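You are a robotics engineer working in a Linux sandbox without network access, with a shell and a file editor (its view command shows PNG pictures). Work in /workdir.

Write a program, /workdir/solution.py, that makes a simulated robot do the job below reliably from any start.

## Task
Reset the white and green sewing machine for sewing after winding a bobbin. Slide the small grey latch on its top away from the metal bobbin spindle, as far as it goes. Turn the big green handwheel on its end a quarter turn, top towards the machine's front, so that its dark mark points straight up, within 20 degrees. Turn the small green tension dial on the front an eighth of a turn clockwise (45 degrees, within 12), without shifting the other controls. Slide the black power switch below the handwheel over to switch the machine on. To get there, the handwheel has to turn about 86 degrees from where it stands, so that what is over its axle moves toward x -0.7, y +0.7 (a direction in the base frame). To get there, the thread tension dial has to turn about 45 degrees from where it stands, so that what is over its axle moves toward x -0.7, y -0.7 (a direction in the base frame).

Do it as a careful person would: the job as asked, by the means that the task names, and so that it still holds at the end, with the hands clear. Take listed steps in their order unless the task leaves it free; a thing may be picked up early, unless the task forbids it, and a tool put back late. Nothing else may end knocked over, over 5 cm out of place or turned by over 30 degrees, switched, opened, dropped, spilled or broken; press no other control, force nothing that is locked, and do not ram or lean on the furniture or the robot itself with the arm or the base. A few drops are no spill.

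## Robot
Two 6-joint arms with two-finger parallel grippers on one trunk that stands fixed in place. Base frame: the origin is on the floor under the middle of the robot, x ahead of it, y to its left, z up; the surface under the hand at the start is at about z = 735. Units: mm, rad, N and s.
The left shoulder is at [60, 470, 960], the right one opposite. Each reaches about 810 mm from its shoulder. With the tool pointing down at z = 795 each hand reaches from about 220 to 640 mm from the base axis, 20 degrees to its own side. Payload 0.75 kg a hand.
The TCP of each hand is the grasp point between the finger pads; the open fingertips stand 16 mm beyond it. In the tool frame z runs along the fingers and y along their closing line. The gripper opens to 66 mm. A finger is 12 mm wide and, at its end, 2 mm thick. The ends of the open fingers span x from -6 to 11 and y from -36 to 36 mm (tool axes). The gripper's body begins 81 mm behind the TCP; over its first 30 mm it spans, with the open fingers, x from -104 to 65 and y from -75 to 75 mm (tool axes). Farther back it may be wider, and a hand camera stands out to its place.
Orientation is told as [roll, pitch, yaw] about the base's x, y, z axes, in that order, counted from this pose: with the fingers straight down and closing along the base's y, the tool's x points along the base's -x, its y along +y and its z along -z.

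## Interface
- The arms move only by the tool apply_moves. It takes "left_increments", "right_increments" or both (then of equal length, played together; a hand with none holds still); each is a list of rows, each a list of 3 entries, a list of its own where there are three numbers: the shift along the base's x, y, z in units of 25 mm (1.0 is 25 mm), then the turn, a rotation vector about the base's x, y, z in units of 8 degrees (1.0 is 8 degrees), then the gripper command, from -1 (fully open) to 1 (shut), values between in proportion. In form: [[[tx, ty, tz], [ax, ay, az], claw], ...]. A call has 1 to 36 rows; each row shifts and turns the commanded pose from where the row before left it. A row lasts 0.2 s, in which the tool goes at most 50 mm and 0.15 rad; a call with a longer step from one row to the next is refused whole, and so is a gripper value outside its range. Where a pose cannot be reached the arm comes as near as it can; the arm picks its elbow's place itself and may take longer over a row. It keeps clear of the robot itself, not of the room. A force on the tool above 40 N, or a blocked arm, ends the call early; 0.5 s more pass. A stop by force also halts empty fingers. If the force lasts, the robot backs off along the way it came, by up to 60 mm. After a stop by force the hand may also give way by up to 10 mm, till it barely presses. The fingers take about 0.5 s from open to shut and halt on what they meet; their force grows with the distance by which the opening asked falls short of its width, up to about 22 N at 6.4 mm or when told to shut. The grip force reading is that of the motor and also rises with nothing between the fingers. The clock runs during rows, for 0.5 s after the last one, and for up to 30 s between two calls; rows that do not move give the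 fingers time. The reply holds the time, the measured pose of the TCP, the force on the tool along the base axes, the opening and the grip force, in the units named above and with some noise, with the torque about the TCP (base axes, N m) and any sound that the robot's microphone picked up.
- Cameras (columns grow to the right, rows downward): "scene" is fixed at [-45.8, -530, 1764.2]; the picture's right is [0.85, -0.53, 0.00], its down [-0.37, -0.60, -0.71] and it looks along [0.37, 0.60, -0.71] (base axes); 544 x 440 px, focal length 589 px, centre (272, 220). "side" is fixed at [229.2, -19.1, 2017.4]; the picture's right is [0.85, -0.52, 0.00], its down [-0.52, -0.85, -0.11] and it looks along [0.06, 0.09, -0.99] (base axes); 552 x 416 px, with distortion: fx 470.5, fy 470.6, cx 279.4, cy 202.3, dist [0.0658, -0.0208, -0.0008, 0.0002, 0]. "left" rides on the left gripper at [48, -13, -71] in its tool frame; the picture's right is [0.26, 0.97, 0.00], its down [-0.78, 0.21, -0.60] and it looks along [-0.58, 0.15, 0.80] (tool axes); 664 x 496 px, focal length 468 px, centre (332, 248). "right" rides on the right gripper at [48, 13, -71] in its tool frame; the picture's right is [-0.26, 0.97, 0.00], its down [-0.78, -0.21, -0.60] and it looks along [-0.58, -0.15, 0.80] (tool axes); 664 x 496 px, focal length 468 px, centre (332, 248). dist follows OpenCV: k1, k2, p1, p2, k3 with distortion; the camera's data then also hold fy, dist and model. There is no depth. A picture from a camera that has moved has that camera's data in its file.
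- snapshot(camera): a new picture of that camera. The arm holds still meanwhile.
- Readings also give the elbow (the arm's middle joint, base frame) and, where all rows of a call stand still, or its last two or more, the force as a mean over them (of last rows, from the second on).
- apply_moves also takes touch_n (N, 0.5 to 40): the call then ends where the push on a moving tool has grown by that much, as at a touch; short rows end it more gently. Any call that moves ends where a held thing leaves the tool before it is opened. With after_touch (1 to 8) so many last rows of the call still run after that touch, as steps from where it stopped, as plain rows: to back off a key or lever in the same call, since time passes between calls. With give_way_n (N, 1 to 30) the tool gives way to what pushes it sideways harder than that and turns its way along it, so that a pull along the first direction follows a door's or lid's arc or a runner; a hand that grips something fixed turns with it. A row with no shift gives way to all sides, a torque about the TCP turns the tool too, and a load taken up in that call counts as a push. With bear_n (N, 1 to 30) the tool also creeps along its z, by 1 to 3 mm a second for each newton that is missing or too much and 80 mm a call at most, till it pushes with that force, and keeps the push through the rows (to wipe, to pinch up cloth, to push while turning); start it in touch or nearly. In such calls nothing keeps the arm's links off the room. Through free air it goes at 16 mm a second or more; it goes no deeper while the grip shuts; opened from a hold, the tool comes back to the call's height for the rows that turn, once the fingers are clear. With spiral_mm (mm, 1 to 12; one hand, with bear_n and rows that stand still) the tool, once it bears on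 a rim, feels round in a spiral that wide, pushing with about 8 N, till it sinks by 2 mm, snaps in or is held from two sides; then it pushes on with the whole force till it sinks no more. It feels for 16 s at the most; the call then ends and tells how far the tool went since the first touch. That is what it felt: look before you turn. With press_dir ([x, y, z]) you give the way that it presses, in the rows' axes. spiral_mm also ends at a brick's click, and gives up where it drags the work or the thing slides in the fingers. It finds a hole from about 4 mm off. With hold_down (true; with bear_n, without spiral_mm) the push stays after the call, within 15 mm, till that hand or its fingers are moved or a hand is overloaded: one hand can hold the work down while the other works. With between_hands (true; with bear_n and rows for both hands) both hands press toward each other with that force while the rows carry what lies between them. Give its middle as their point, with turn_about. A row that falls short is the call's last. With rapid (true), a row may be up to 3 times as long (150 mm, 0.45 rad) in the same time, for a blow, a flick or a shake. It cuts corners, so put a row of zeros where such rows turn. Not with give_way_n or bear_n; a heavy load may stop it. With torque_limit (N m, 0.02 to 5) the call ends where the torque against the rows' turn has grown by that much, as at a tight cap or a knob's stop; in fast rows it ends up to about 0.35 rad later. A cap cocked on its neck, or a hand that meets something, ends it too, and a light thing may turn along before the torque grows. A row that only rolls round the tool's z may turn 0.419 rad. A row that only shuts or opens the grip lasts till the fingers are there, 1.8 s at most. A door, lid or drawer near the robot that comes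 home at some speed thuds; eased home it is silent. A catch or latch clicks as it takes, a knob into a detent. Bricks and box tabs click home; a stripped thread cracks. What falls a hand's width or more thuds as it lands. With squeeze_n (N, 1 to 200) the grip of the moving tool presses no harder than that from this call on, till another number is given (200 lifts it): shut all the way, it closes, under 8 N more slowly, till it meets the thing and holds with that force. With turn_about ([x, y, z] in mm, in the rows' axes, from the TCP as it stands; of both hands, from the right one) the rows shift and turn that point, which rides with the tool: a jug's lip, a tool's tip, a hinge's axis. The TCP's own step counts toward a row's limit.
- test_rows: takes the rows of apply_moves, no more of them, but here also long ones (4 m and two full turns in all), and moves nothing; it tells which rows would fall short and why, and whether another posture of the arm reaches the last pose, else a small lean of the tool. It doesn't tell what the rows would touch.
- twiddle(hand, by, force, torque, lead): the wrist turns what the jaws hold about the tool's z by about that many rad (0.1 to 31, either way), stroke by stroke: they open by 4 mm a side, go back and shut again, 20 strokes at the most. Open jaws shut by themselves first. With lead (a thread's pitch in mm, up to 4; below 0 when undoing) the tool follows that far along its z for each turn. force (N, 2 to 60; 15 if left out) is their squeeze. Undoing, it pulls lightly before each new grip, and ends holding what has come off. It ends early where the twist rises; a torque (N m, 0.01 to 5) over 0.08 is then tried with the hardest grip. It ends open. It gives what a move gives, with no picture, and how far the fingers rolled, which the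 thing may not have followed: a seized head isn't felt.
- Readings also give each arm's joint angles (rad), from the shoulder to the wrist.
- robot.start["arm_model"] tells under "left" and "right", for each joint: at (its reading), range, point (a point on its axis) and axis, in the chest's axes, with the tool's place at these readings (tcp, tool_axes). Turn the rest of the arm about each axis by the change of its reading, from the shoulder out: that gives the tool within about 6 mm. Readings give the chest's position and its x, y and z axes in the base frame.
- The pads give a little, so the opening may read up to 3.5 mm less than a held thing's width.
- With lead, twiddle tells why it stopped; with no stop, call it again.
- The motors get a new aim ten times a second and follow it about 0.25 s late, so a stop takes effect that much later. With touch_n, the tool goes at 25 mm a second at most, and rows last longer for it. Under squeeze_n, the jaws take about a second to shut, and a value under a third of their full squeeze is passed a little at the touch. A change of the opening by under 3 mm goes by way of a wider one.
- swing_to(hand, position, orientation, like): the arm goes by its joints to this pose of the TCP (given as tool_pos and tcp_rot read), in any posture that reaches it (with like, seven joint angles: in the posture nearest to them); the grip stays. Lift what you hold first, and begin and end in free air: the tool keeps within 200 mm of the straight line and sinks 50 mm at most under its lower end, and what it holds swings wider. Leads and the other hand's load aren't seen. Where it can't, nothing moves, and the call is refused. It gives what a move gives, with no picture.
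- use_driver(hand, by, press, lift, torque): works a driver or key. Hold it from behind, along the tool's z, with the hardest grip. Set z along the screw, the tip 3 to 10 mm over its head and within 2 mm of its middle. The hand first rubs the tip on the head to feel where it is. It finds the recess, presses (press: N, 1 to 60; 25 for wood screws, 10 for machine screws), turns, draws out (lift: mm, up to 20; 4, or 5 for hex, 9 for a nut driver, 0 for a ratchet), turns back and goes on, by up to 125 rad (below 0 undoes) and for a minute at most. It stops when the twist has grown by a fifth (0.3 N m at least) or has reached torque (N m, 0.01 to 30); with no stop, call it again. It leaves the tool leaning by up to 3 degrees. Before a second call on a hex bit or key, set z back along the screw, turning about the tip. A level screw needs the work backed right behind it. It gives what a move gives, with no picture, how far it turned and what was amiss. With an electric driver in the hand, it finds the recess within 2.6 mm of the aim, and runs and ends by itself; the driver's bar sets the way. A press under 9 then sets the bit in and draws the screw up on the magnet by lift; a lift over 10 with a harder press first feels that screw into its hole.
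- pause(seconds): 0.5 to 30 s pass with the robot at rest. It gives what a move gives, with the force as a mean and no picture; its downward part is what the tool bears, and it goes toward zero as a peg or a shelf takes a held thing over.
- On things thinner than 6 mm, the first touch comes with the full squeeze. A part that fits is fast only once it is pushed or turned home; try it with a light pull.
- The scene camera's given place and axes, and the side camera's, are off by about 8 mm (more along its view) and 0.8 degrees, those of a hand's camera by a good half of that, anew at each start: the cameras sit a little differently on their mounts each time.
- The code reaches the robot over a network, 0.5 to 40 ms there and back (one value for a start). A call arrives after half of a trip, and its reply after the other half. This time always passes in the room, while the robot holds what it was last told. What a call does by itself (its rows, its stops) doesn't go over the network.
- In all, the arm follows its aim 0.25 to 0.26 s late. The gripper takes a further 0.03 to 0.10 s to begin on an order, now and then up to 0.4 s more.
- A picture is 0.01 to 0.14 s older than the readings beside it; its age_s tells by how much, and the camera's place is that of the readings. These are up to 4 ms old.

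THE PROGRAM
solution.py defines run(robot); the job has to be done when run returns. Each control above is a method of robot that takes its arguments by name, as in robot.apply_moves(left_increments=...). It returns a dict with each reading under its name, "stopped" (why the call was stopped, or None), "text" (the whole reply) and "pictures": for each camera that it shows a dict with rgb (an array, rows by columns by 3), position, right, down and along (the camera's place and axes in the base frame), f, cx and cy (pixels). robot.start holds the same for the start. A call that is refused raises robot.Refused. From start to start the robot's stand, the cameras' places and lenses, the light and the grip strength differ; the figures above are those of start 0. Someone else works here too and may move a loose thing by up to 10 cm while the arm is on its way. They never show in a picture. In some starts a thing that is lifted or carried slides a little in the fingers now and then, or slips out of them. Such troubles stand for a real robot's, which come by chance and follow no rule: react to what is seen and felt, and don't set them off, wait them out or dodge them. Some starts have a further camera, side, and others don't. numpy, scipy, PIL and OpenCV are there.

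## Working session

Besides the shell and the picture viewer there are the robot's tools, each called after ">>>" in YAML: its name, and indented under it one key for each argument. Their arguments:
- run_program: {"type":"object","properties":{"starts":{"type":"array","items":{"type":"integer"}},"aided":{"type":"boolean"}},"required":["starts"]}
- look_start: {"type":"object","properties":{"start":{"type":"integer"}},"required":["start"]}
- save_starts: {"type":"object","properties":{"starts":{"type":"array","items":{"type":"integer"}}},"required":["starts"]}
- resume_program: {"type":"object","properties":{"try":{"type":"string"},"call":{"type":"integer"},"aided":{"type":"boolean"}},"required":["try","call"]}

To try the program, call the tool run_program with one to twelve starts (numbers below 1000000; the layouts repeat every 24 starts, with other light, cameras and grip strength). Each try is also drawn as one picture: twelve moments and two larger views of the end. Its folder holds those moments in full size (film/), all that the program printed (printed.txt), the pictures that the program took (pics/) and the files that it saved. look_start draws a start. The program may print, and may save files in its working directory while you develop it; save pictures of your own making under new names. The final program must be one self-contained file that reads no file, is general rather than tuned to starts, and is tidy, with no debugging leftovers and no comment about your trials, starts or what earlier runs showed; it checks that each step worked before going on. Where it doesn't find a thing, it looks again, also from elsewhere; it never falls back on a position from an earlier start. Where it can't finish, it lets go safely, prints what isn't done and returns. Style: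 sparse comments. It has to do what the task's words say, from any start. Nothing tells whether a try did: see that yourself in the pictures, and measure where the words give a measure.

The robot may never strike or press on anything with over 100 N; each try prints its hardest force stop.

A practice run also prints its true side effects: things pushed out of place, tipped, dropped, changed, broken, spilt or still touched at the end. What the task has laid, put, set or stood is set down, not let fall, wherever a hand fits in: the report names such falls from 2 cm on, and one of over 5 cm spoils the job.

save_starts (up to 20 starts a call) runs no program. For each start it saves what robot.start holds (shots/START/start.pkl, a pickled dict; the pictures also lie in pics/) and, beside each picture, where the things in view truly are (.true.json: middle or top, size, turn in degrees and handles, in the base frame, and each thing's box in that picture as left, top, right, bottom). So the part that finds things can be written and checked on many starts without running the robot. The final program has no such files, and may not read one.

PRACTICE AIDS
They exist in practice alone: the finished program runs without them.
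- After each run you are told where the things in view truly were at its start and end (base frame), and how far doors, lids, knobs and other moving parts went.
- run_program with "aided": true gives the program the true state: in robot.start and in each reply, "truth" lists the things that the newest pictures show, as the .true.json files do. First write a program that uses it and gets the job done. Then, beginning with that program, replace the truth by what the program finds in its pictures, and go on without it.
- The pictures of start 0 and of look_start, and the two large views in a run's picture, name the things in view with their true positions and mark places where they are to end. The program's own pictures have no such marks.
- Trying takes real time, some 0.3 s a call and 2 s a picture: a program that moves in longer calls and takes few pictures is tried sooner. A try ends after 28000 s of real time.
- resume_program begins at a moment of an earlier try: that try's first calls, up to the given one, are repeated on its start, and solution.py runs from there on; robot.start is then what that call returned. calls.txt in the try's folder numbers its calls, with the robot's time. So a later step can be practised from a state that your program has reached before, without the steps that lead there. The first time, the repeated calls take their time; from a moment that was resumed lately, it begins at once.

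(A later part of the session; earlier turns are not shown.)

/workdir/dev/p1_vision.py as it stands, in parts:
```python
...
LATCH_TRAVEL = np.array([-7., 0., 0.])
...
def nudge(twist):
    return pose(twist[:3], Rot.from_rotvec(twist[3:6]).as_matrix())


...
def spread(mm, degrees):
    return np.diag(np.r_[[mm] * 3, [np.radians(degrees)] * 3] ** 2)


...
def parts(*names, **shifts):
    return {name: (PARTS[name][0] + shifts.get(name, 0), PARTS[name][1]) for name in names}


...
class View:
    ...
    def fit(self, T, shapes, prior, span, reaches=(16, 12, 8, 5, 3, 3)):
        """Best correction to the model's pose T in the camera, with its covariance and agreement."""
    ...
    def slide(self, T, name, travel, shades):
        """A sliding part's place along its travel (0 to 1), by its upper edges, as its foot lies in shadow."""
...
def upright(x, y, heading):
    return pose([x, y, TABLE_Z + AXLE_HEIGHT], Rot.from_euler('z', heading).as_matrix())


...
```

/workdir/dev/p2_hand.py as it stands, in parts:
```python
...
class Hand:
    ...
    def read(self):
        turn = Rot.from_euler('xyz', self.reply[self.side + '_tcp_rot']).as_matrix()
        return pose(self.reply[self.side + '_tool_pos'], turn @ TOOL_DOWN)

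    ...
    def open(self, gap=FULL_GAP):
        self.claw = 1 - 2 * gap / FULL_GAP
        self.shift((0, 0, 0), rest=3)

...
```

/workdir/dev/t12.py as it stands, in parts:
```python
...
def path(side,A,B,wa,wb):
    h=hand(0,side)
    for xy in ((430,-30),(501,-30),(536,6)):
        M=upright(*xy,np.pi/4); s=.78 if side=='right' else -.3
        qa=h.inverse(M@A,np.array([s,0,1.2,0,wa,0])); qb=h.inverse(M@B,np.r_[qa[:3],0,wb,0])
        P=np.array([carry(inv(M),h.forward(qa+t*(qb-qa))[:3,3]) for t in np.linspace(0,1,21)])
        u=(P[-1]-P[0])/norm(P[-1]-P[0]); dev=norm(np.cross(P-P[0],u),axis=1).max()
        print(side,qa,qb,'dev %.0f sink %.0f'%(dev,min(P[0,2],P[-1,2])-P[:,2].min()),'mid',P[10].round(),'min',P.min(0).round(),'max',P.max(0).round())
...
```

View /workdir/runs/017_start103/film.png

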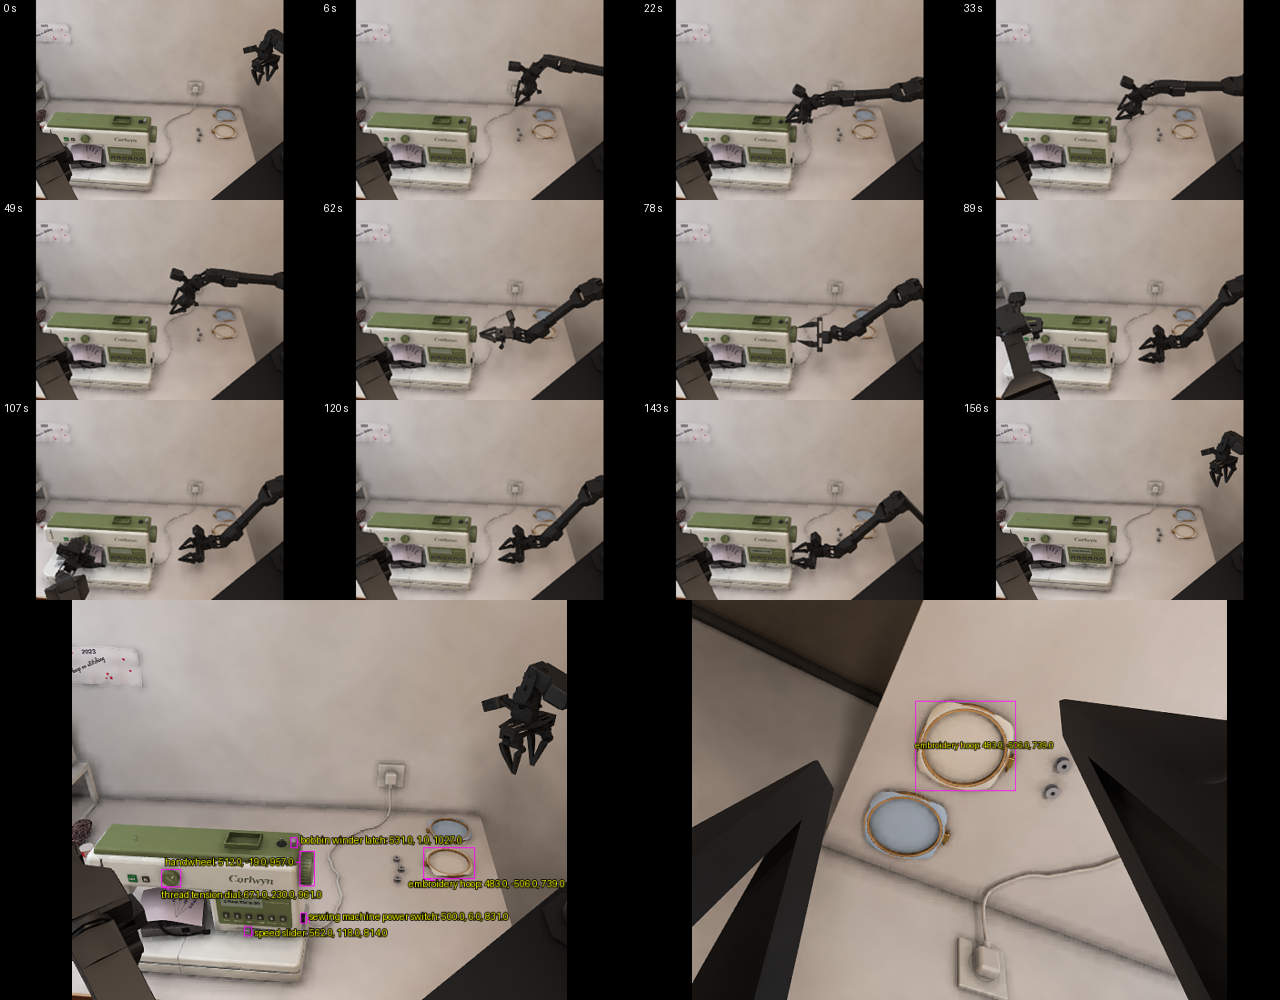

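>>> run_program:
  starts: [2112,3113,4114,5115,6116,7117,18118,29119,130120,451121,672122,893123]

```text
start 2112: the program ran to its end; ended at 135 s after 122 calls; force stops 0; side effects: none; picture: runs/018_start2112/film.png
truly, at the start (base frame, mm): bobbin winder latch middle [430.0, -30.0, 1027.0], slid to 7.0 (shut 0.0, open 7.0); handwheel middle [405.0, -54.0, 957.0], turned to 273.7 degrees (shut 0.0, open 360.0); thread tension dial middle [565.0, 194.0, 961.0], turned to -0.0 degrees (shut -120.0, open 120.0); sewing machine power switch middle [394.0, -29.0, 821.0], slid to -0.0 (shut 0.0, open 10.0); speed slider middle [456.0, 83.0, 814.0], slid to 0.0 (shut 0.0, open 58.0); embroidery hoop middle [377.0, -541.0, 739.0], turned 55.0 degrees; bobbin middle [441.0, -415.0, 741.0], turned -45.0 degrees; bobbin middle [417.0, -375.0, 741.0], turned -45.0 degrees; needle up-down key middle [612.0, 232.0, 948.0], slid to -0.0 (shut 0.0, open 2.0)
truly, at the end (base frame, mm): bobbin winder latch middle [425.0, -35.0, 1027.0], slid to 0.0 (shut 0.0, open 7.0); handwheel middle [405.0, -54.0, 957.0], turned to 359.7 degrees (shut 0.0, open 360.0); thread tension dial middle [565.0, 194.0, 961.0], turned to 44.3 degrees (shut -120.0, open 120.0); sewing machine power switch middle [394.0, -29.0, 831.0], slid to 10.0 (shut 0.0, open 10.0); speed slider middle [456.0, 83.0, 814.0], slid to 0.0 (shut 0.0, open 58.0); embroidery hoop middle [377.0, -541.0, 739.0], turned 55.0 degrees; bobbin middle [441.0, -415.0, 741.0], turned -45.0 degrees; bobbin middle [417.0, -375.0, 741.0], turned -45.0 degrees; needle up-down key middle [612.0, 232.0, 948.0], slid to -0.0 (shut 0.0, open 2.0); bobbin middle [481.0, -438.0, 741.0], turned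 -45.0 degrees; start key middle [633.0, 254.0, 948.0], slid to -0.0 (shut 0.0, open 2.0)
truly, parts that move: bobbin winder latch slides from 0 (shut) to 7 (open) mm: 7 at the start, -0 to 7 on the way, 0 at the end; handwheel turns from 0 (shut) to 360 (open) degrees: 273.7 at the start, 273.1 to 359.7 on the way, 359.7 at the end; thread tension dial turns from -120 (shut) to 120 (open) degrees: -0 at the start, -0 to 44.3 on the way, 44.3 at the end; sewing machine power switch slides from 0 (shut) to 10 (open) mm: -0 at the start, -0 to 10 on the way, 10 at the end; speed slider slides from 0 (shut) to 58 (open) mm: 0 at the start, 0 to 0 on the way, 0 at the end; needle up-down key slides from 0 (shut) to 2 (open) mm: -0 at the start, -0 to -0 on the way, -0 at the end; bobbin winder shaft turns from 0 (shut) to 360 (open) degrees: -0 at the start, -0 to -0 on the way, -0 at the end; bar tack key slides from 0 (shut) to 2 (open) mm: -0 at the start, -0 to -0 on the way, -0 at the end
All four controls are set.

start 3113: the program ran to its end; ended at 132 s after 118 calls; force stops 0; side effects: none; picture: runs/018_start3113/film.png
truly, at the start (base frame, mm): bobbin winder latch middle [501.0, -30.0, 1027.0], slid to 7.0 (shut 0.0, open 7.0); handwheel middle [476.0, -54.0, 957.0], turned to 273.7 degrees (shut 0.0, open 360.0); thread tension dial middle [636.0, 194.0, 961.0], turned to -0.0 degrees (shut -120.0, open 120.0); sewing machine power switch middle [465.0, -29.0, 821.0], slid to -0.0 (shut 0.0, open 10.0); speed slider middle [527.0, 83.0, 814.0], slid to 0.0 (shut 0.0, open 58.0)
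truly, at the end (base frame, mm): bobbin winder latch middle [496.0, -35.0, 1027.0], slid to 0.0 (shut 0.0, open 7.0); handwheel middle [476.0, -54.0, 957.0], turned to 359.4 degrees (shut 0.0, open 360.0); thread tension dial middle [636.0, 194.0, 961.0], turned to 45.1 degrees (shut -120.0, open 120.0); sewing machine power switch middle [465.0, -29.0, 831.0], slid to 10.0 (shut 0.0, open 10.0); speed slider middle [527.0, 83.0, 814.0], slid to 0.0 (shut 0.0, open 58.0); embroidery hoop middle [448.0, -541.0, 739.0], turned 55.0 degrees
truly, parts that move: bobbin winder latch slides from 0 (shut) to 7 (open) mm: 7 at the start, -0 to 7 on the way, 0 at the end; handwheel turns from 0 (shut) to 360 (open) degrees: 273.7 at the start, 273.6 to 359.4 on the way, 359.4 at the end; thread tension dial turns from -120 (shut) to 120 (open) degrees: -0 at the start, -0 to 45.1 on the way, 45.1 at the end; sewing machine power switch slides from 0 (shut) to 10 (open) mm: -0 at the start, -0 to 10 on the way, 10 at the end; speed slider slides from 0 (shut) to 58 (open) mm: 0 at the start, 0 to 0 on the way, 0 at the end; bobbin winder shaft turns from 0 (shut) to 360 (open) degrees: -0 at the start, -0 to -0 on the way, -0 at the end; needle bar slides from 0 (shut) to 24 (open) mm: -0 at the start, -0 to -0 on the way, -0 at the end; presser foot slides from 0 (shut) to 11 (open) mm: 0.6 at the start, 0.6 to 0.6 on the way, 0.6 at the end
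All four controls are set.

start 4114: the program ran to its end; ended at 134 s after 122 calls; force stops 0; side effects: none; picture: runs/018_start4114/film.png
truly, at the start (base frame, mm): bobbin winder latch middle [536.0, 6.0, 1027.0], slid to 7.0 (shut 0.0, open 7.0); handwheel middle [512.0, -19.0, 957.0], turned to 273.7 degrees (shut 0.0, open 360.0); thread tension dial middle [671.0, 230.0, 961.0], turned to -0.0 degrees (shut -120.0, open 120.0); sewing machine power switch middle [500.0, 6.0, 821.0], slid to -0.0 (shut 0.0, open 10.0); speed slider middle [562.0, 118.0, 814.0], slid to 0.0 (shut 0.0, open 58.0)
truly, at the end (base frame, mm): bobbin winder latch middle [531.0, 1.0, 1027.0], slid to 0.0 (shut 0.0, open 7.0); handwheel middle [512.0, -19.0, 957.0], turned to 360.5 degrees (shut 0.0, open 360.0); thread tension dial middle [671.0, 230.0, 961.0], turned to 44.4 degrees (shut -120.0, open 120.0); sewing machine power switch middle [500.0, 6.0, 831.0], slid to 10.0 (shut 0.0, open 10.0); speed slider middle [562.0, 118.0, 814.0], slid to 0.0 (shut 0.0, open 58.0); embroidery hoop middle [483.0, -506.0, 739.0], turned 55.0 degrees
truly, parts that move: bobbin winder latch slides from 0 (shut) to 7 (open) mm: 7 at the start, -0 to 7 on the way, 0 at the end; handwheel turns from 0 (shut) to 360 (open) degrees: 273.7 at the start, 273.7 to 360.5 on the way, 360.5 at the end; thread tension dial turns from -120 (shut) to 120 (open) degrees: -0 at the start, -0 to 44.4 on the way, 44.4 at the end; sewing machine power switch slides from 0 (shut) to 10 (open) mm: -0 at the start, -0 to 10 on the way, 10 at the end; speed slider slides from 0 (shut) to 58 (open) mm: 0 at the start, 0 to 0 on the way, 0 at the end; bobbin winder shaft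 turns from 0 (shut) to 360 (open) degrees: -0 at the start, -0 to -0 on the way, -0 at the end; needle up-down key slides from 0 (shut) to 2 (open) mm: -0 at the start, -0 to -0 on the way, -0 at the end; start key slides from 0 (shut) to 2 (open) mm: -0 at the start, -0 to -0 on the way, -0 at the end
All four controls are set.

start 5115: the program ran to its end; ended at 145 s after 134 calls; force stops 0; side effects: none; picture: runs/018_start5115/film.png
truly, at the start (base frame, mm): bobbin winder latch middle [430.0, -30.0, 1027.0], slid to 7.0 (shut 0.0, open 7.0); handwheel middle [405.0, -54.0, 957.0], turned to 273.7 degrees (shut 0.0, open 360.0); thread tension dial middle [565.0, 194.0, 961.0], turned to -0.0 degrees (shut -120.0, open 120.0); sewing machine power switch middle [394.0, -29.0, 821.0], slid to -0.0 (shut 0.0, open 10.0); speed slider middle [456.0, 83.0, 814.0], slid to 0.0 (shut 0.0, open 58.0); embroidery hoop middle [377.0, -541.0, 739.0], turned 55.0 degrees; bobbin middle [441.0, -415.0, 741.0], turned -45.0 degrees; bobbin middle [417.0, -375.0, 741.0], turned -45.0 degrees; start key middle [633.0, 253.0, 948.0], slid to -0.0 (shut 0.0, open 2.0)
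truly, at the end (base frame, mm): bobbin winder latch middle [425.0, -35.0, 1027.0], slid to 0.0 (shut 0.0, open 7.0); handwheel middle [405.0, -54.0, 957.0], turned to 359.3 degrees (shut 0.0, open 360.0); thread tension dial middle [565.0, 194.0, 961.0], turned to 45.5 degrees (shut -120.0, open 120.0); sewing machine power switch middle [394.0, -29.0, 831.0], slid to 10.0 (shut 0.0, open 10.0); speed slider middle [456.0, 83.0, 814.0], slid to 0.0 (shut 0.0, open 58.0); embroidery hoop middle [377.0, -541.0, 739.0], turned 55.0 degrees; bobbin middle [441.0, -415.0, 741.0], turned -45.0 degrees; bobbin middle [417.0, -375.0, 741.0], turned -45.0 degrees; needle up-down key middle [612.0, 232.0, 948.0], slid to -0.0 (shut 0.0, open 2.0); start key middle [633.0, 254.0, 948.0], slid to -0.0 (shut 0.0, open 2.0); bobbin middle [481.0, -438.0, 741.0], turned -45.0 degrees
truly, parts that move: bobbin winder latch slides from 0 (shut) to 7 (open) mm: 7 at the start, -0 to 7 on the way, 0 at the end; handwheel turns from 0 (shut) to 360 (open) degrees: 273.7 at the start, 273 to 360.3 on the way, 359.3 at the end; thread tension dial turns from -120 (shut) to 120 (open) degrees: -0 at the start, -0 to 45.5 on the way, 45.5 at the end; sewing machine power switch slides from 0 (shut) to 10 (open) mm: -0 at the start, -0 to 10 on the way, 10 at the end; speed slider slides from 0 (shut) to 58 (open) mm: 0 at the start, 0 to 0 on the way, 0 at the end; start key slides from 0 (shut) to 2 (open) mm: -0 at the start, -0 to -0 on the way, -0 at the end; bobbin winder shaft turns from 0 (shut) to 360 (open) degrees: -0 at the start, -0 to -0 on the way, -0 at the end; needle bar slides from 0 (shut) to 24 (open) mm: -0 at the start, -0 to -0 on the way, -0 at the end
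All four controls are set.

start 6116: the program ran to its end; ended at 152 s after 137 calls; force stops 0; side effects: none; picture: runs/018_start6116/film.png
truly, at the start (base frame, mm): bobbin winder latch middle [501.0, -30.0, 1027.0], slid to 7.0 (shut 0.0, open 7.0); handwheel middle [476.0, -54.0, 957.0], turned to 273.7 degrees (shut 0.0, open 360.0); thread tension dial middle [636.0, 194.0, 961.0], turned to -0.0 degrees (shut -120.0, open 120.0); sewing machine power switch middle [465.0, -29.0, 821.0], slid to -0.0 (shut 0.0, open 10.0); speed slider middle [527.0, 83.0, 814.0], slid to 0.0 (shut 0.0, open 58.0)
truly, at the end (base frame, mm): bobbin winder latch middle [496.0, -35.0, 1027.0], slid to 0.0 (shut 0.0, open 7.0); handwheel middle [476.0, -54.0, 957.0], turned to 359.4 degrees (shut 0.0, open 360.0); thread tension dial middle [636.0, 194.0, 961.0], turned to 47.2 degrees (shut -120.0, open 120.0); sewing machine power switch middle [465.0, -29.0, 831.0], slid to 10.0 (shut 0.0, open 10.0); speed slider middle [527.0, 83.0, 814.0], slid to 0.0 (shut 0.0, open 58.0); embroidery hoop middle [448.0, -541.0, 739.0], turned 55.0 degrees
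truly, parts that move: bobbin winder latch slides from 0 (shut) to 7 (open) mm: 7 at the start, -0 to 7 on the way, 0 at the end; handwheel turns from 0 (shut) to 360 (open) degrees: 273.7 at the start, 273.7 to 359.4 on the way, 359.4 at the end; thread tension dial turns from -120 (shut) to 120 (open) degrees: -0 at the start, -0.2 to 47.2 on the way, 47.2 at the end; sewing machine power switch slides from 0 (shut) to 10 (open) mm: -0 at the start, -0 to 10 on the way, 10 at the end; speed slider slides from 0 (shut) to 58 (open) mm: 0 at the start, 0 to 0 on the way, 0 at the end; bobbin winder shaft turns from 0 (shut) to 360 (open) degrees: -0 at the start, -0 to -0 on the way, -0 at the end; dot stitch key slides from 0 (shut) to 2 (open) mm: -0 at the start, -0 to -0 on the way, -0 at the end; button stitch key slides from 0 (shut) to 2 (open) mm: -0 at the start, -0 to -0 on the way, -0 at the end
All four controls are set.

start 7117: the program ran to its end; ended at 125 s after 112 calls; force stops 0; side effects: none; picture: runs/018_start7117/film.png
truly, at the start (base frame, mm): bobbin winder latch middle [536.0, 6.0, 1027.0], slid to 7.0 (shut 0.0, open 7.0); handwheel middle [512.0, -19.0, 957.0], turned to 273.7 degrees (shut 0.0, open 360.0); thread tension dial middle [671.0, 230.0, 961.0], turned to -0.0 degrees (shut -120.0, open 120.0); sewing machine power switch middle [500.0, 6.0, 821.0], slid to -0.0 (shut 0.0, open 10.0); speed slider middle [562.0, 118.0, 814.0], slid to 0.0 (shut 0.0, open 58.0)
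truly, at the end (base frame, mm): bobbin winder latch middle [531.0, 1.0, 1027.0], slid to 0.0 (shut 0.0, open 7.0); handwheel middle [512.0, -19.0, 957.0], turned to 356.9 degrees (shut 0.0, open 360.0); thread tension dial middle [671.0, 230.0, 961.0], turned to 44.7 degrees (shut -120.0, open 120.0); sewing machine power switch middle [500.0, 6.0, 831.0], slid to 10.0 (shut 0.0, open 10.0); speed slider middle [562.0, 118.0, 814.0], slid to 0.0 (shut 0.0, open 58.0); embroidery hoop middle [483.0, -506.0, 739.0], turned 55.0 degrees
truly, parts that move: bobbin winder latch slides from 0 (shut) to 7 (open) mm: 7 at the start, -0 to 7 on the way, 0 at the end; handwheel turns from 0 (shut) to 360 (open) degrees: 273.7 at the start, 273.7 to 359.2 on the way, 356.9 at the end; thread tension dial turns from -120 (shut) to 120 (open) degrees: -0 at the start, -0 to 44.7 on the way, 44.7 at the end; sewing machine power switch slides from 0 (shut) to 10 (open) mm: -0 at the start, -0 to 10 on the way, 10 at the end; speed slider slides from 0 (shut) to 58 (open) mm: 0 at the start, 0 to 0 on the way, 0 at the end; bobbin winder shaft turns from 0 (shut) to 360 (open) degrees: -0 at the start, -0 to -0 on the way, -0 at the end; needle up-down key slides from 0 (shut) to 2 (open) mm: -0 at the start, -0 to -0 on the way, -0 at the end; start key slides from 0 (shut) to 2 (open) mm: -0 at the start, -0 to -0 on the way, -0 at the end
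All four controls are set.

start 18118: the program ran to its end; ended at 130 s after 115 calls; force stops 0; side effects: none; picture: runs/018_start18118/film.png
truly, at the start (base frame, mm): bobbin winder latch middle [501.0, -30.0, 1027.0], slid to 7.0 (shut 0.0, open 7.0); handwheel middle [476.0, -54.0, 957.0], turned to 273.7 degrees (shut 0.0, open 360.0); thread tension dial middle [636.0, 194.0, 961.0], turned to -0.0 degrees (shut -120.0, open 120.0); sewing machine power switch middle [465.0, -29.0, 821.0], slid to -0.0 (shut 0.0, open 10.0); speed slider middle [527.0, 83.0, 814.0], slid to 0.0 (shut 0.0, open 58.0)
truly, at the end (base frame, mm): bobbin winder latch middle [496.0, -35.0, 1027.0], slid to 0.0 (shut 0.0, open 7.0); handwheel middle [476.0, -54.0, 957.0], turned to 356.9 degrees (shut 0.0, open 360.0); thread tension dial middle [636.0, 194.0, 961.0], turned to 44.1 degrees (shut -120.0, open 120.0); sewing machine power switch middle [465.0, -29.0, 831.0], slid to 10.0 (shut 0.0, open 10.0); speed slider middle [527.0, 83.0, 814.0], slid to 0.0 (shut 0.0, open 58.0); embroidery hoop middle [448.0, -541.0, 739.0], turned 55.0 degrees
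truly, parts that move: bobbin winder latch slides from 0 (shut) to 7 (open) mm: 7 at the start, -0 to 7 on the way, 0 at the end; handwheel turns from 0 (shut) to 360 (open) degrees: 273.7 at the start, 273.7 to 359.2 on the way, 356.9 at the end; thread tension dial turns from -120 (shut) to 120 (open) degrees: -0 at the start, -0 to 44.1 on the way, 44.1 at the end; sewing machine power switch slides from 0 (shut) to 10 (open) mm: -0 at the start, -0 to 10 on the way, 10 at the end; speed slider slides from 0 (shut) to 58 (open) mm: 0 at the start, 0 to 0 on the way, 0 at the end; bobbin winder shaft turns from 0 (shut) to 360 (open) degrees: -0 at the start, -0 to -0 on the way, 0 at the end; start key slides from 0 (shut) to 2 (open) mm: -0 at the start, -0 to -0 on the way, -0 at the end; pedal treadle turns from 0 (shut) to 8 (open) degrees: -0 at the start, -0 to -0 on the way, -0 at the end
All four controls are set.

start 29119: the program ran to its end; ended at 141 s after 127 calls; force stops 0; side effects: none; picture: runs/018_start29119/film.png
truly, at the start (base frame, mm): bobbin winder latch middle [536.0, 6.0, 1027.0], slid to 7.0 (shut 0.0, open 7.0); handwheel middle [512.0, -19.0, 957.0], turned to 273.7 degrees (shut 0.0, open 360.0); thread tension dial middle [671.0, 230.0, 961.0], turned to -0.0 degrees (shut -120.0, open 120.0); sewing machine power switch middle [500.0, 6.0, 821.0], slid to -0.0 (shut 0.0, open 10.0); speed slider middle [562.0, 118.0, 814.0], slid to 0.0 (shut 0.0, open 58.0)
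truly, at the end (base frame, mm): bobbin winder latch middle [531.0, 1.0, 1027.0], slid to 0.0 (shut 0.0, open 7.0); handwheel middle [512.0, -19.0, 957.0], turned to 359.8 degrees (shut 0.0, open 360.0); thread tension dial middle [671.0, 230.0, 961.0], turned to 44.7 degrees (shut -120.0, open 120.0); sewing machine power switch middle [500.0, 6.0, 831.0], slid to 10.0 (shut 0.0, open 10.0); speed slider middle [562.0, 118.0, 814.0], slid to 0.0 (shut 0.0, open 58.0); embroidery hoop middle [483.0, -506.0, 739.0], turned 55.0 degrees
truly, parts that move: bobbin winder latch slides from 0 (shut) to 7 (open) mm: 7 at the start, -0 to 7 on the way, 0 at the end; handwheel turns from 0 (shut) to 360 (open) degrees: 273.7 at the start, 273.7 to 360.6 on the way, 359.8 at the end; thread tension dial turns from -120 (shut) to 120 (open) degrees: -0 at the start, -0.1 to 44.7 on the way, 44.7 at the end; sewing machine power switch slides from 0 (shut) to 10 (open) mm: -0 at the start, -0 to 10 on the way, 10 at the end; speed slider slides from 0 (shut) to 58 (open) mm: 0 at the start, 0 to 0 on the way, 0 at the end; bobbin winder shaft turns from 0 (shut) to 360 (open) degrees: -0 at the start, -0 to -0 on the way, -0 at the end; dot stitch key slides from 0 (shut) to 2 (open) mm: -0 at the start, -0 to -0 on the way, -0 at the end; button stitch key slides from 0 (shut) to 2 (open) mm: -0 at the start, -0 to -0 on the way, -0 at the end
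All four controls are set.

start 130120: the program ran to its end; ended at 132 s after 120 calls; force stops 0; side effects: none; picture: runs/018_start130120/film.png
truly, at the start (base frame, mm): bobbin winder latch middle [536.0, 6.0, 1027.0], slid to 7.0 (shut 0.0, open 7.0); handwheel middle [512.0, -19.0, 957.0], turned to 273.7 degrees (shut 0.0, open 360.0); thread tension dial middle [671.0, 230.0, 961.0], turned to -0.0 degrees (shut -120.0, open 120.0); sewing machine power switch middle [500.0, 6.0, 821.0], slid to -0.0 (shut 0.0, open 10.0); speed slider middle [562.0, 118.0, 814.0], slid to 0.0 (shut 0.0, open 58.0)
truly, at the end (base frame, mm): bobbin winder latch middle [531.0, 1.0, 1027.0], slid to 0.0 (shut 0.0, open 7.0); handwheel middle [512.0, -19.0, 957.0], turned to 359.5 degrees (shut 0.0, open 360.0); thread tension dial middle [671.0, 230.0, 961.0], turned to 43.8 degrees (shut -120.0, open 120.0); sewing machine power switch middle [500.0, 6.0, 831.0], slid to 10.0 (shut 0.0, open 10.0); speed slider middle [562.0, 118.0, 814.0], slid to 0.0 (shut 0.0, open 58.0); embroidery hoop middle [483.0, -506.0, 739.0], turned 55.0 degrees
truly, parts that move: bobbin winder latch slides from 0 (shut) to 7 (open) mm: 7 at the start, -0 to 7 on the way, 0 at the end; handwheel turns from 0 (shut) to 360 (open) degrees: 273.7 at the start, 273.7 to 360.1 on the way, 359.5 at the end; thread tension dial turns from -120 (shut) to 120 (open) degrees: -0 at the start, -0 to 43.8 on the way, 43.8 at the end; sewing machine power switch slides from 0 (shut) to 10 (open) mm: -0 at the start, -0 to 10 on the way, 10 at the end; speed slider slides from 0 (shut) to 58 (open) mm: 0 at the start, 0 to 0 on the way, 0 at the end; bobbin winder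 shaft turns from 0 (shut) to 360 (open) degrees: -0 at the start, -0 to -0 on the way, 0 at the end; needle up-down key slides from 0 (shut) to 2 (open) mm: -0 at the start, -0 to -0 on the way, -0 at the end; start key slides from 0 (shut) to 2 (open) mm: -0 at the start, -0 to -0 on the way, -0 at the end
All four controls are set.

start 451121: the program ran to its end; ended at 131 s after 115 calls; force stops 0; side effects: none; picture: runs/018_start451121/film.png
truly, at the start (base frame, mm): bobbin winder latch middle [501.0, -30.0, 1027.0], slid to 7.0 (shut 0.0, open 7.0); handwheel middle [476.0, -54.0, 957.0], turned to 273.7 degrees (shut 0.0, open 360.0); thread tension dial middle [636.0, 194.0, 961.0], turned to -0.0 degrees (shut -120.0, open 120.0); sewing machine power switch middle [465.0, -29.0, 821.0], slid to -0.0 (shut 0.0, open 10.0); speed slider middle [527.0, 83.0, 814.0], slid to 0.0 (shut 0.0, open 58.0)
truly, at the end (base frame, mm): bobbin winder latch middle [496.0, -35.0, 1027.0], slid to 0.0 (shut 0.0, open 7.0); handwheel middle [476.0, -54.0, 957.0], turned to 360.3 degrees (shut 0.0, open 360.0); thread tension dial middle [636.0, 194.0, 961.0], turned to 44.6 degrees (shut -120.0, open 120.0); sewing machine power switch middle [465.0, -29.0, 831.0], slid to 10.0 (shut 0.0, open 10.0); speed slider middle [527.0, 83.0, 814.0], slid to 0.0 (shut 0.0, open 58.0); embroidery hoop middle [448.0, -541.0, 739.0], turned 55.0 degrees
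truly, parts that move: bobbin winder latch slides from 0 (shut) to 7 (open) mm: 7 at the start, -0 to 7 on the way, 0 at the end; handwheel turns from 0 (shut) to 360 (open) degrees: 273.7 at the start, 273.7 to 360.3 on the way, 360.3 at the end; thread tension dial turns from -120 (shut) to 120 (open) degrees: -0 at the start, -0 to 44.6 on the way, 44.6 at the end; sewing machine power switch slides from 0 (shut) to 10 (open) mm: -0 at the start, -0 to 10 on the way, 10 at the end; speed slider slides from 0 (shut) to 58 (open) mm: 0 at the start, 0 to 0 on the way, 0 at the end; bobbin winder shaft turns from 0 (shut) to 360 (open) degrees: -0 at the start, -0 to -0 on the way, 0 at the end; start key slides from 0 (shut) to 2 (open) mm: -0 at the start, -0 to -0 on the way, -0 at the end; dot stitch key slides from 0 (shut) to 2 (open) mm: -0 at the start, -0 to -0 on the way, -0 at the end
All four controls are set.

start 672122: the program ran to its end; ended at 146 s after 134 calls; force stops 0; side effects: none; picture: runs/018_start672122/film.png
truly, at the start (base frame, mm): bobbin winder latch middle [501.0, -30.0, 1027.0], slid to 7.0 (shut 0.0, open 7.0); handwheel middle [476.0, -54.0, 957.0], turned to 273.7 degrees (shut 0.0, open 360.0); thread tension dial middle [636.0, 194.0, 961.0], turned to -0.0 degrees (shut -120.0, open 120.0); sewing machine power switch middle [465.0, -29.0, 821.0], slid to -0.0 (shut 0.0, open 10.0); speed slider middle [527.0, 83.0, 814.0], slid to 0.0 (shut 0.0, open 58.0)
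truly, at the end (base frame, mm): bobbin winder latch middle [496.0, -35.0, 1027.0], slid to 0.0 (shut 0.0, open 7.0); handwheel middle [476.0, -54.0, 957.0], turned to 358.2 degrees (shut 0.0, open 360.0); thread tension dial middle [636.0, 194.0, 961.0], turned to 44.9 degrees (shut -120.0, open 120.0); sewing machine power switch middle [465.0, -29.0, 831.0], slid to 10.0 (shut 0.0, open 10.0); speed slider middle [527.0, 83.0, 814.0], slid to 0.0 (shut 0.0, open 58.0); embroidery hoop middle [448.0, -541.0, 739.0], turned 55.0 degrees
truly, parts that move: bobbin winder latch slides from 0 (shut) to 7 (open) mm: 7 at the start, -0 to 7 on the way, 0 at the end; handwheel turns from 0 (shut) to 360 (open) degrees: 273.7 at the start, 273.7 to 360.3 on the way, 358.2 at the end; thread tension dial turns from -120 (shut) to 120 (open) degrees: -0 at the start, -0 to 44.9 on the way, 44.9 at the end; sewing machine power switch slides from 0 (shut) to 10 (open) mm: -0 at the start, -0 to 10 on the way, 10 at the end; speed slider slides from 0 (shut) to 58 (open) mm: 0 at the start, 0 to 0 on the way, 0 at the end; bobbin winder shaft turns from 0 (shut) to 360 (open) degrees: -0 at the start, -0 to -0 on the way, 0 at the end; start key slides from 0 (shut) to 2 (open) mm: -0 at the start, -0 to -0 on the way, -0 at the end; dot stitch key slides from 0 (shut) to 2 (open) mm: -0 at the start, -0 to -0 on the way, -0 at the end
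All four controls are set.

start 893123: the program ran to its end; ended at 129 s after 114 calls; force stops 0; side effects: none; picture: runs/018_start893123/film.png
truly, at the start (base frame, mm): bobbin winder latch middle [430.0, -30.0, 1027.0], slid to 7.0 (shut 0.0, open 7.0); handwheel middle [405.0, -54.0, 957.0], turned to 273.7 degrees (shut 0.0, open 360.0); thread tension dial middle [565.0, 194.0, 961.0], turned to -0.0 degrees (shut -120.0, open 120.0); sewing machine power switch middle [394.0, -29.0, 821.0], slid to -0.0 (shut 0.0, open 10.0); speed slider middle [456.0, 83.0, 814.0], slid to 0.0 (shut 0.0, open 58.0); embroidery hoop middle [377.0, -541.0, 739.0], turned 55.0 degrees; needle up-down key middle [612.0, 232.0, 948.0], slid to -0.0 (shut 0.0, open 2.0); bobbin middle [441.0, -415.0, 741.0], turned -45.0 degrees; bobbin middle [417.0, -375.0, 741.0], turned -45.0 degrees; start key middle [633.0, 253.0, 948.0], slid to -0.0 (shut 0.0, open 2.0)
truly, at the end (base frame, mm): bobbin winder latch middle [425.0, -35.0, 1027.0], slid to 0.0 (shut 0.0, open 7.0); handwheel middle [405.0, -54.0, 957.0], turned to 358.7 degrees (shut 0.0, open 360.0); thread tension dial middle [565.0, 194.0, 961.0], turned to 44.5 degrees (shut -120.0, open 120.0); sewing machine power switch middle [394.0, -29.0, 831.0], slid to 10.0 (shut 0.0, open 10.0); speed slider middle [456.0, 83.0, 814.0], slid to 0.0 (shut 0.0, open 58.0); embroidery hoop middle [377.0, -541.0, 739.0], turned 55.0 degrees; bobbin middle [441.0, -415.0, 741.0], turned -45.0 degrees; bobbin middle [417.0, -375.0, 741.0], turned -45.0 degrees; needle up-down key middle [612.0, 232.0, 948.0], slid to -0.0 (shut 0.0, open 2.0); bobbin middle [481.0, -438.0, 741.0], turned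 -45.0 degrees; start key middle [633.0, 254.0, 948.0], slid to -0.0 (shut 0.0, open 2.0)
truly, parts that move: bobbin winder latch slides from 0 (shut) to 7 (open) mm: 7 at the start, -0 to 7 on the way, 0 at the end; handwheel turns from 0 (shut) to 360 (open) degrees: 273.7 at the start, 273.7 to 359.1 on the way, 358.7 at the end; thread tension dial turns from -120 (shut) to 120 (open) degrees: -0 at the start, -0 to 44.5 on the way, 44.5 at the end; sewing machine power switch slides from 0 (shut) to 10 (open) mm: -0 at the start, -0 to 10 on the way, 10 at the end; speed slider slides from 0 (shut) to 58 (open) mm: 0 at the start, 0 to 0 on the way, 0 at the end; needle up-down key slides from 0 (shut) to 2 (open) mm: -0 at the start, -0 to -0 on the way, -0 at the end; start key slides from 0 (shut) to 2 (open) mm: -0 at the start, -0 to -0 on the way, -0 at the end; bobbin winder shaft turns from 0 (shut) to 360 (open) degrees: -0 at the start, -0 to -0 on the way, 0 at the end
All four controls are set.
```

```bash
cd /workdir; md5sum solution.py; sed -n 1,45p runs/017_start103/calls.txt | cut -c1-170
```

```text
7570a677c7a71b21fd9b0be234c74656  solution.py
1 0.7 s snapshot
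2 6.1 s apply_moves
3 6.1 s snapshot
4 9.2 s apply_moves
5 10.2 s apply_moves
6 10.2 s snapshot
7 11.8 s apply_moves
8 11.8 s snapshot
9 13.0 s apply_moves
10 13.9 s apply_moves
11 15.6 s apply_moves
12 16.4 s apply_moves
13 17.1 s apply_moves
14 17.8 s apply_moves
15 18.5 s apply_moves
16 19.2 s apply_moves
17 19.9 s apply_moves
18 20.7 s apply_moves
19 21.4 s apply_moves
20 22.1 s apply_moves
21 22.8 s apply_moves
22 23.5 s apply_moves
23 24.3 s apply_moves
24 25.4 s apply_moves
25 26.9 s apply_moves
26 28.0 s apply_moves
27 29.4 s apply_moves
28 29.4 s snapshot
29 31.4 s apply_moves
30 32.3 s apply_moves
31 33.2 s apply_moves
32 33.2 s snapshot
33 34.5 s apply_moves
34 35.4 s apply_moves
35 36.3 s apply_moves
36 38.0 s apply_moves
37 38.7 s apply_moves
38 39.5 s apply_moves
39 40.2 s apply_moves
40 40.9 s apply_moves
41 41.6 s apply_moves
42 42.3 s apply_moves
43 43.1 s apply_moves
44 43.8 s apply_moves
45 44.9 s apply_moves
```

```bash
cd /workdir; for d in runs/017_* runs/018_*; do python3 - $d <<'EOF'
import sys,glob,os
d=sys.argv[1]
calls=[l.split() for l in open(d+'/calls.txt') if l.split() and l.split()[0].isdigit()]
pics={int(os.path.basename(p)[:3]):os.path.basename(p)[4] for p in glob.glob(d+'/pics/*.png')}
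s=''
for c in calls:
    n=int(c[0]); k=c[3]
    if k=='swing_to': s+=' | '
    elif k=='snapshot': s+=pics.get(n,'?')
print(os.path.basename(d).ljust(18),s)
EOF
done; ls runs/017_start103/pics/*.png | head -12; ls runs/017_start100/pics/*.png | head -12
```

```text
017_start100       s????? | ???????? | ???? | ?l? | 
017_start101       s????? | ?r?????? | ???? | ??? | 
017_start102       s????? | ??????? | r?r? | ??r | 
017_start103       s??????? | ??????rr | rrr? | l?? | 
017_start104       s????? | ?r????r? | r??? | ??? | 
017_start105       s????? | ?r????r | r?rl | l?? | 
017_start106       s????? | ????????? | ??rl | ??? | 
017_start107       s????? | ??????rr | ??rl | ??? | 
017_start108       s????? | ?r?????r | r??? | ??? | 
017_start109       s????? | r?????r | ???? | l?? | 
017_start110       s????? | ????????? | r??? | l?? | 
017_start111       s????? | ?????? | ?r?? | ??? | 
018_start130120    s????? | ??????rr | r??l | ??? | 
018_start18118     s????? | ?r???rr | r?rl | ??? | 
018_start2112      s????? | ???????? | ???? | ??? | 
018_start29119     s????? | ?r????r? | ?r?l | ??? | 
018_start3113      s????? | ???????r? | ??r? | ??? | 
018_start4114      s????? | ????????? | r?rl | ??? | 
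018_start451121    s????? | ???????? | ???? | l?? | 
018_start5115      s????? | ?r?????? | ??r? | ??? | 
018_start6116      s????? | ?r?????? | ????? | ?l? | 
018_start672122    sr???? | ??????? | ???? | ??? | 
018_start7117      s????? | ??????r | r??? | ??? | 
018_start893123    s????? | ?????rr | r?rl | ??? | 
runs/017_start103/pics/000_left.png
runs/017_start103/pics/000_right.png
runs/017_start103/pics/000_scene.png
runs/017_start103/pics/000_side.png
runs/017_start103/pics/001_scene.png
runs/017_start103/pics/004_right.png
runs/017_start103/pics/007_right.png
runs/017_start103/pics/010_right.png
runs/017_start103/pics/033_right.png
runs/017_start103/pics/038_right.png
runs/017_start103/pics/058_right.png
runs/017_start103/pics/060_right.png
runs/017_start100/pics/000_left.png
runs/017_start100/pics/000_right.png
runs/017_start100/pics/000_scene.png
runs/017_start100/pics/000_side.png
runs/017_start100/pics/001_scene.png
runs/017_start100/pics/004_right.png
runs/017_start100/pics/006_right.png
runs/017_start100/pics/008_right.png
runs/017_start100/pics/035_right.png
runs/017_start100/pics/038_right.png
runs/017_start100/pics/040_right.png
runs/017_start100/pics/046_right.png
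```

```bash
cd /workdir; python3 - <<'EOF'
import cv2, numpy as np
d='runs/017_start103/pics/'
ims=[]
for n in ('007','033','058'):
    im=cv2.imread(d+n+'_right.png')
    cv2.putText(im,n,(8,24),0,.8,(0,255,255),2); ims.append(im)
cv2.imwrite('/tmp/m.png',np.hstack(ims))
EOF
cat > /tmp/t.py <<'EOF'
import json,sys,numpy as np
from PIL import Image
exec(open('/workdir/dev/p1_vision.py').read())
d='/workdir/runs/017_start103/pics/'
def pic(n):
    j=json.load(open(d+n+'.json')); j['rgb']=np.array(Image.open(d+n+'.png').convert('RGB')); return j
for n in ('007','033','058'):
    v=View(pic(n+'_right'))
    M=upright(536,6,np.radians(45)); T=inv(v.camera)@M
    sh=parts('cover','wheel')
    tw,_,c=v.fit(T,sh,spread(15,3),80)
    T=nudge(tw)@T
    print(n,c,v.slide(T,'latch',LATCH_TRAVEL,('grey','bright')))
EOF
python3 /tmp/t.py
```

```text
007 {'cover': (np.int64(140), 156), 'wheel': (np.int64(21), 21)} -0.0500000000000001
033 {'cover': (np.int64(136), 151), 'wheel': (np.int64(23), 23)} 0.8999999999999998
058 {'cover': (np.int64(133), 149), 'wheel': (np.int64(26), 26)} 0.9499999999999996
```

View /tmp/m.png

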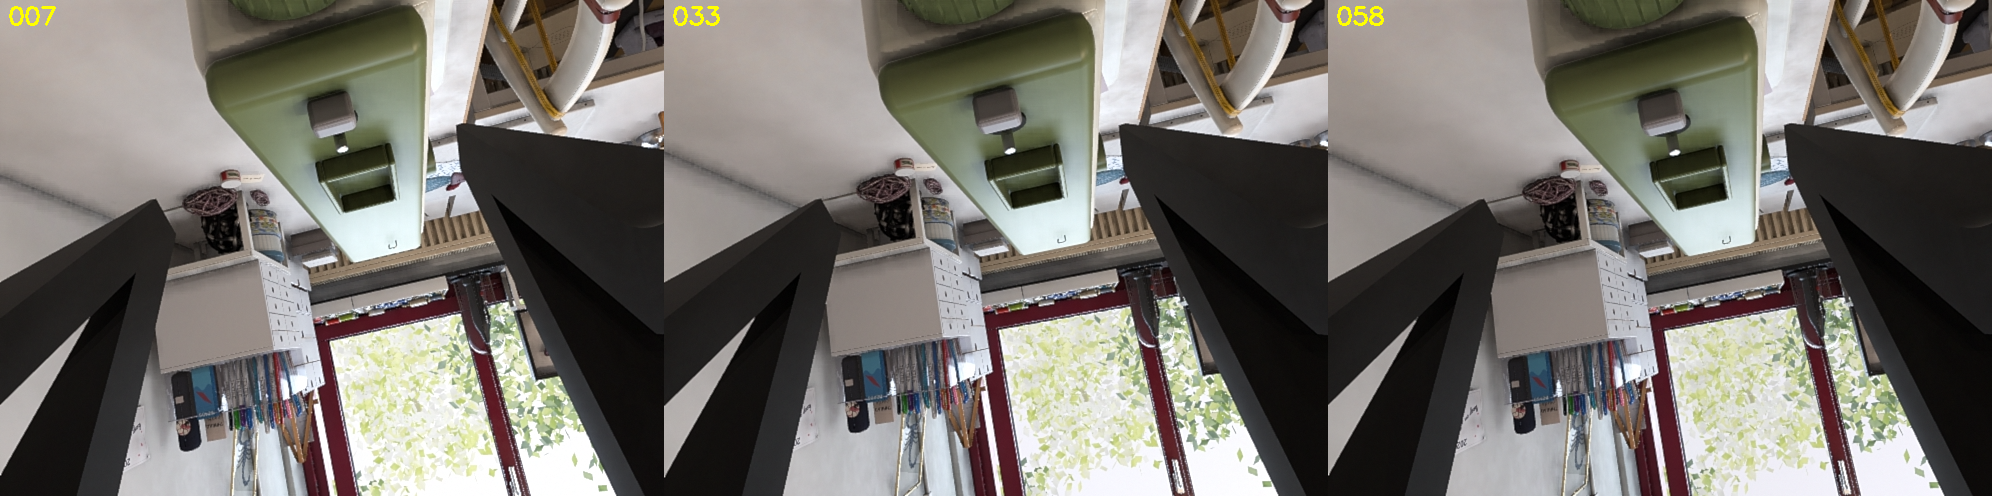

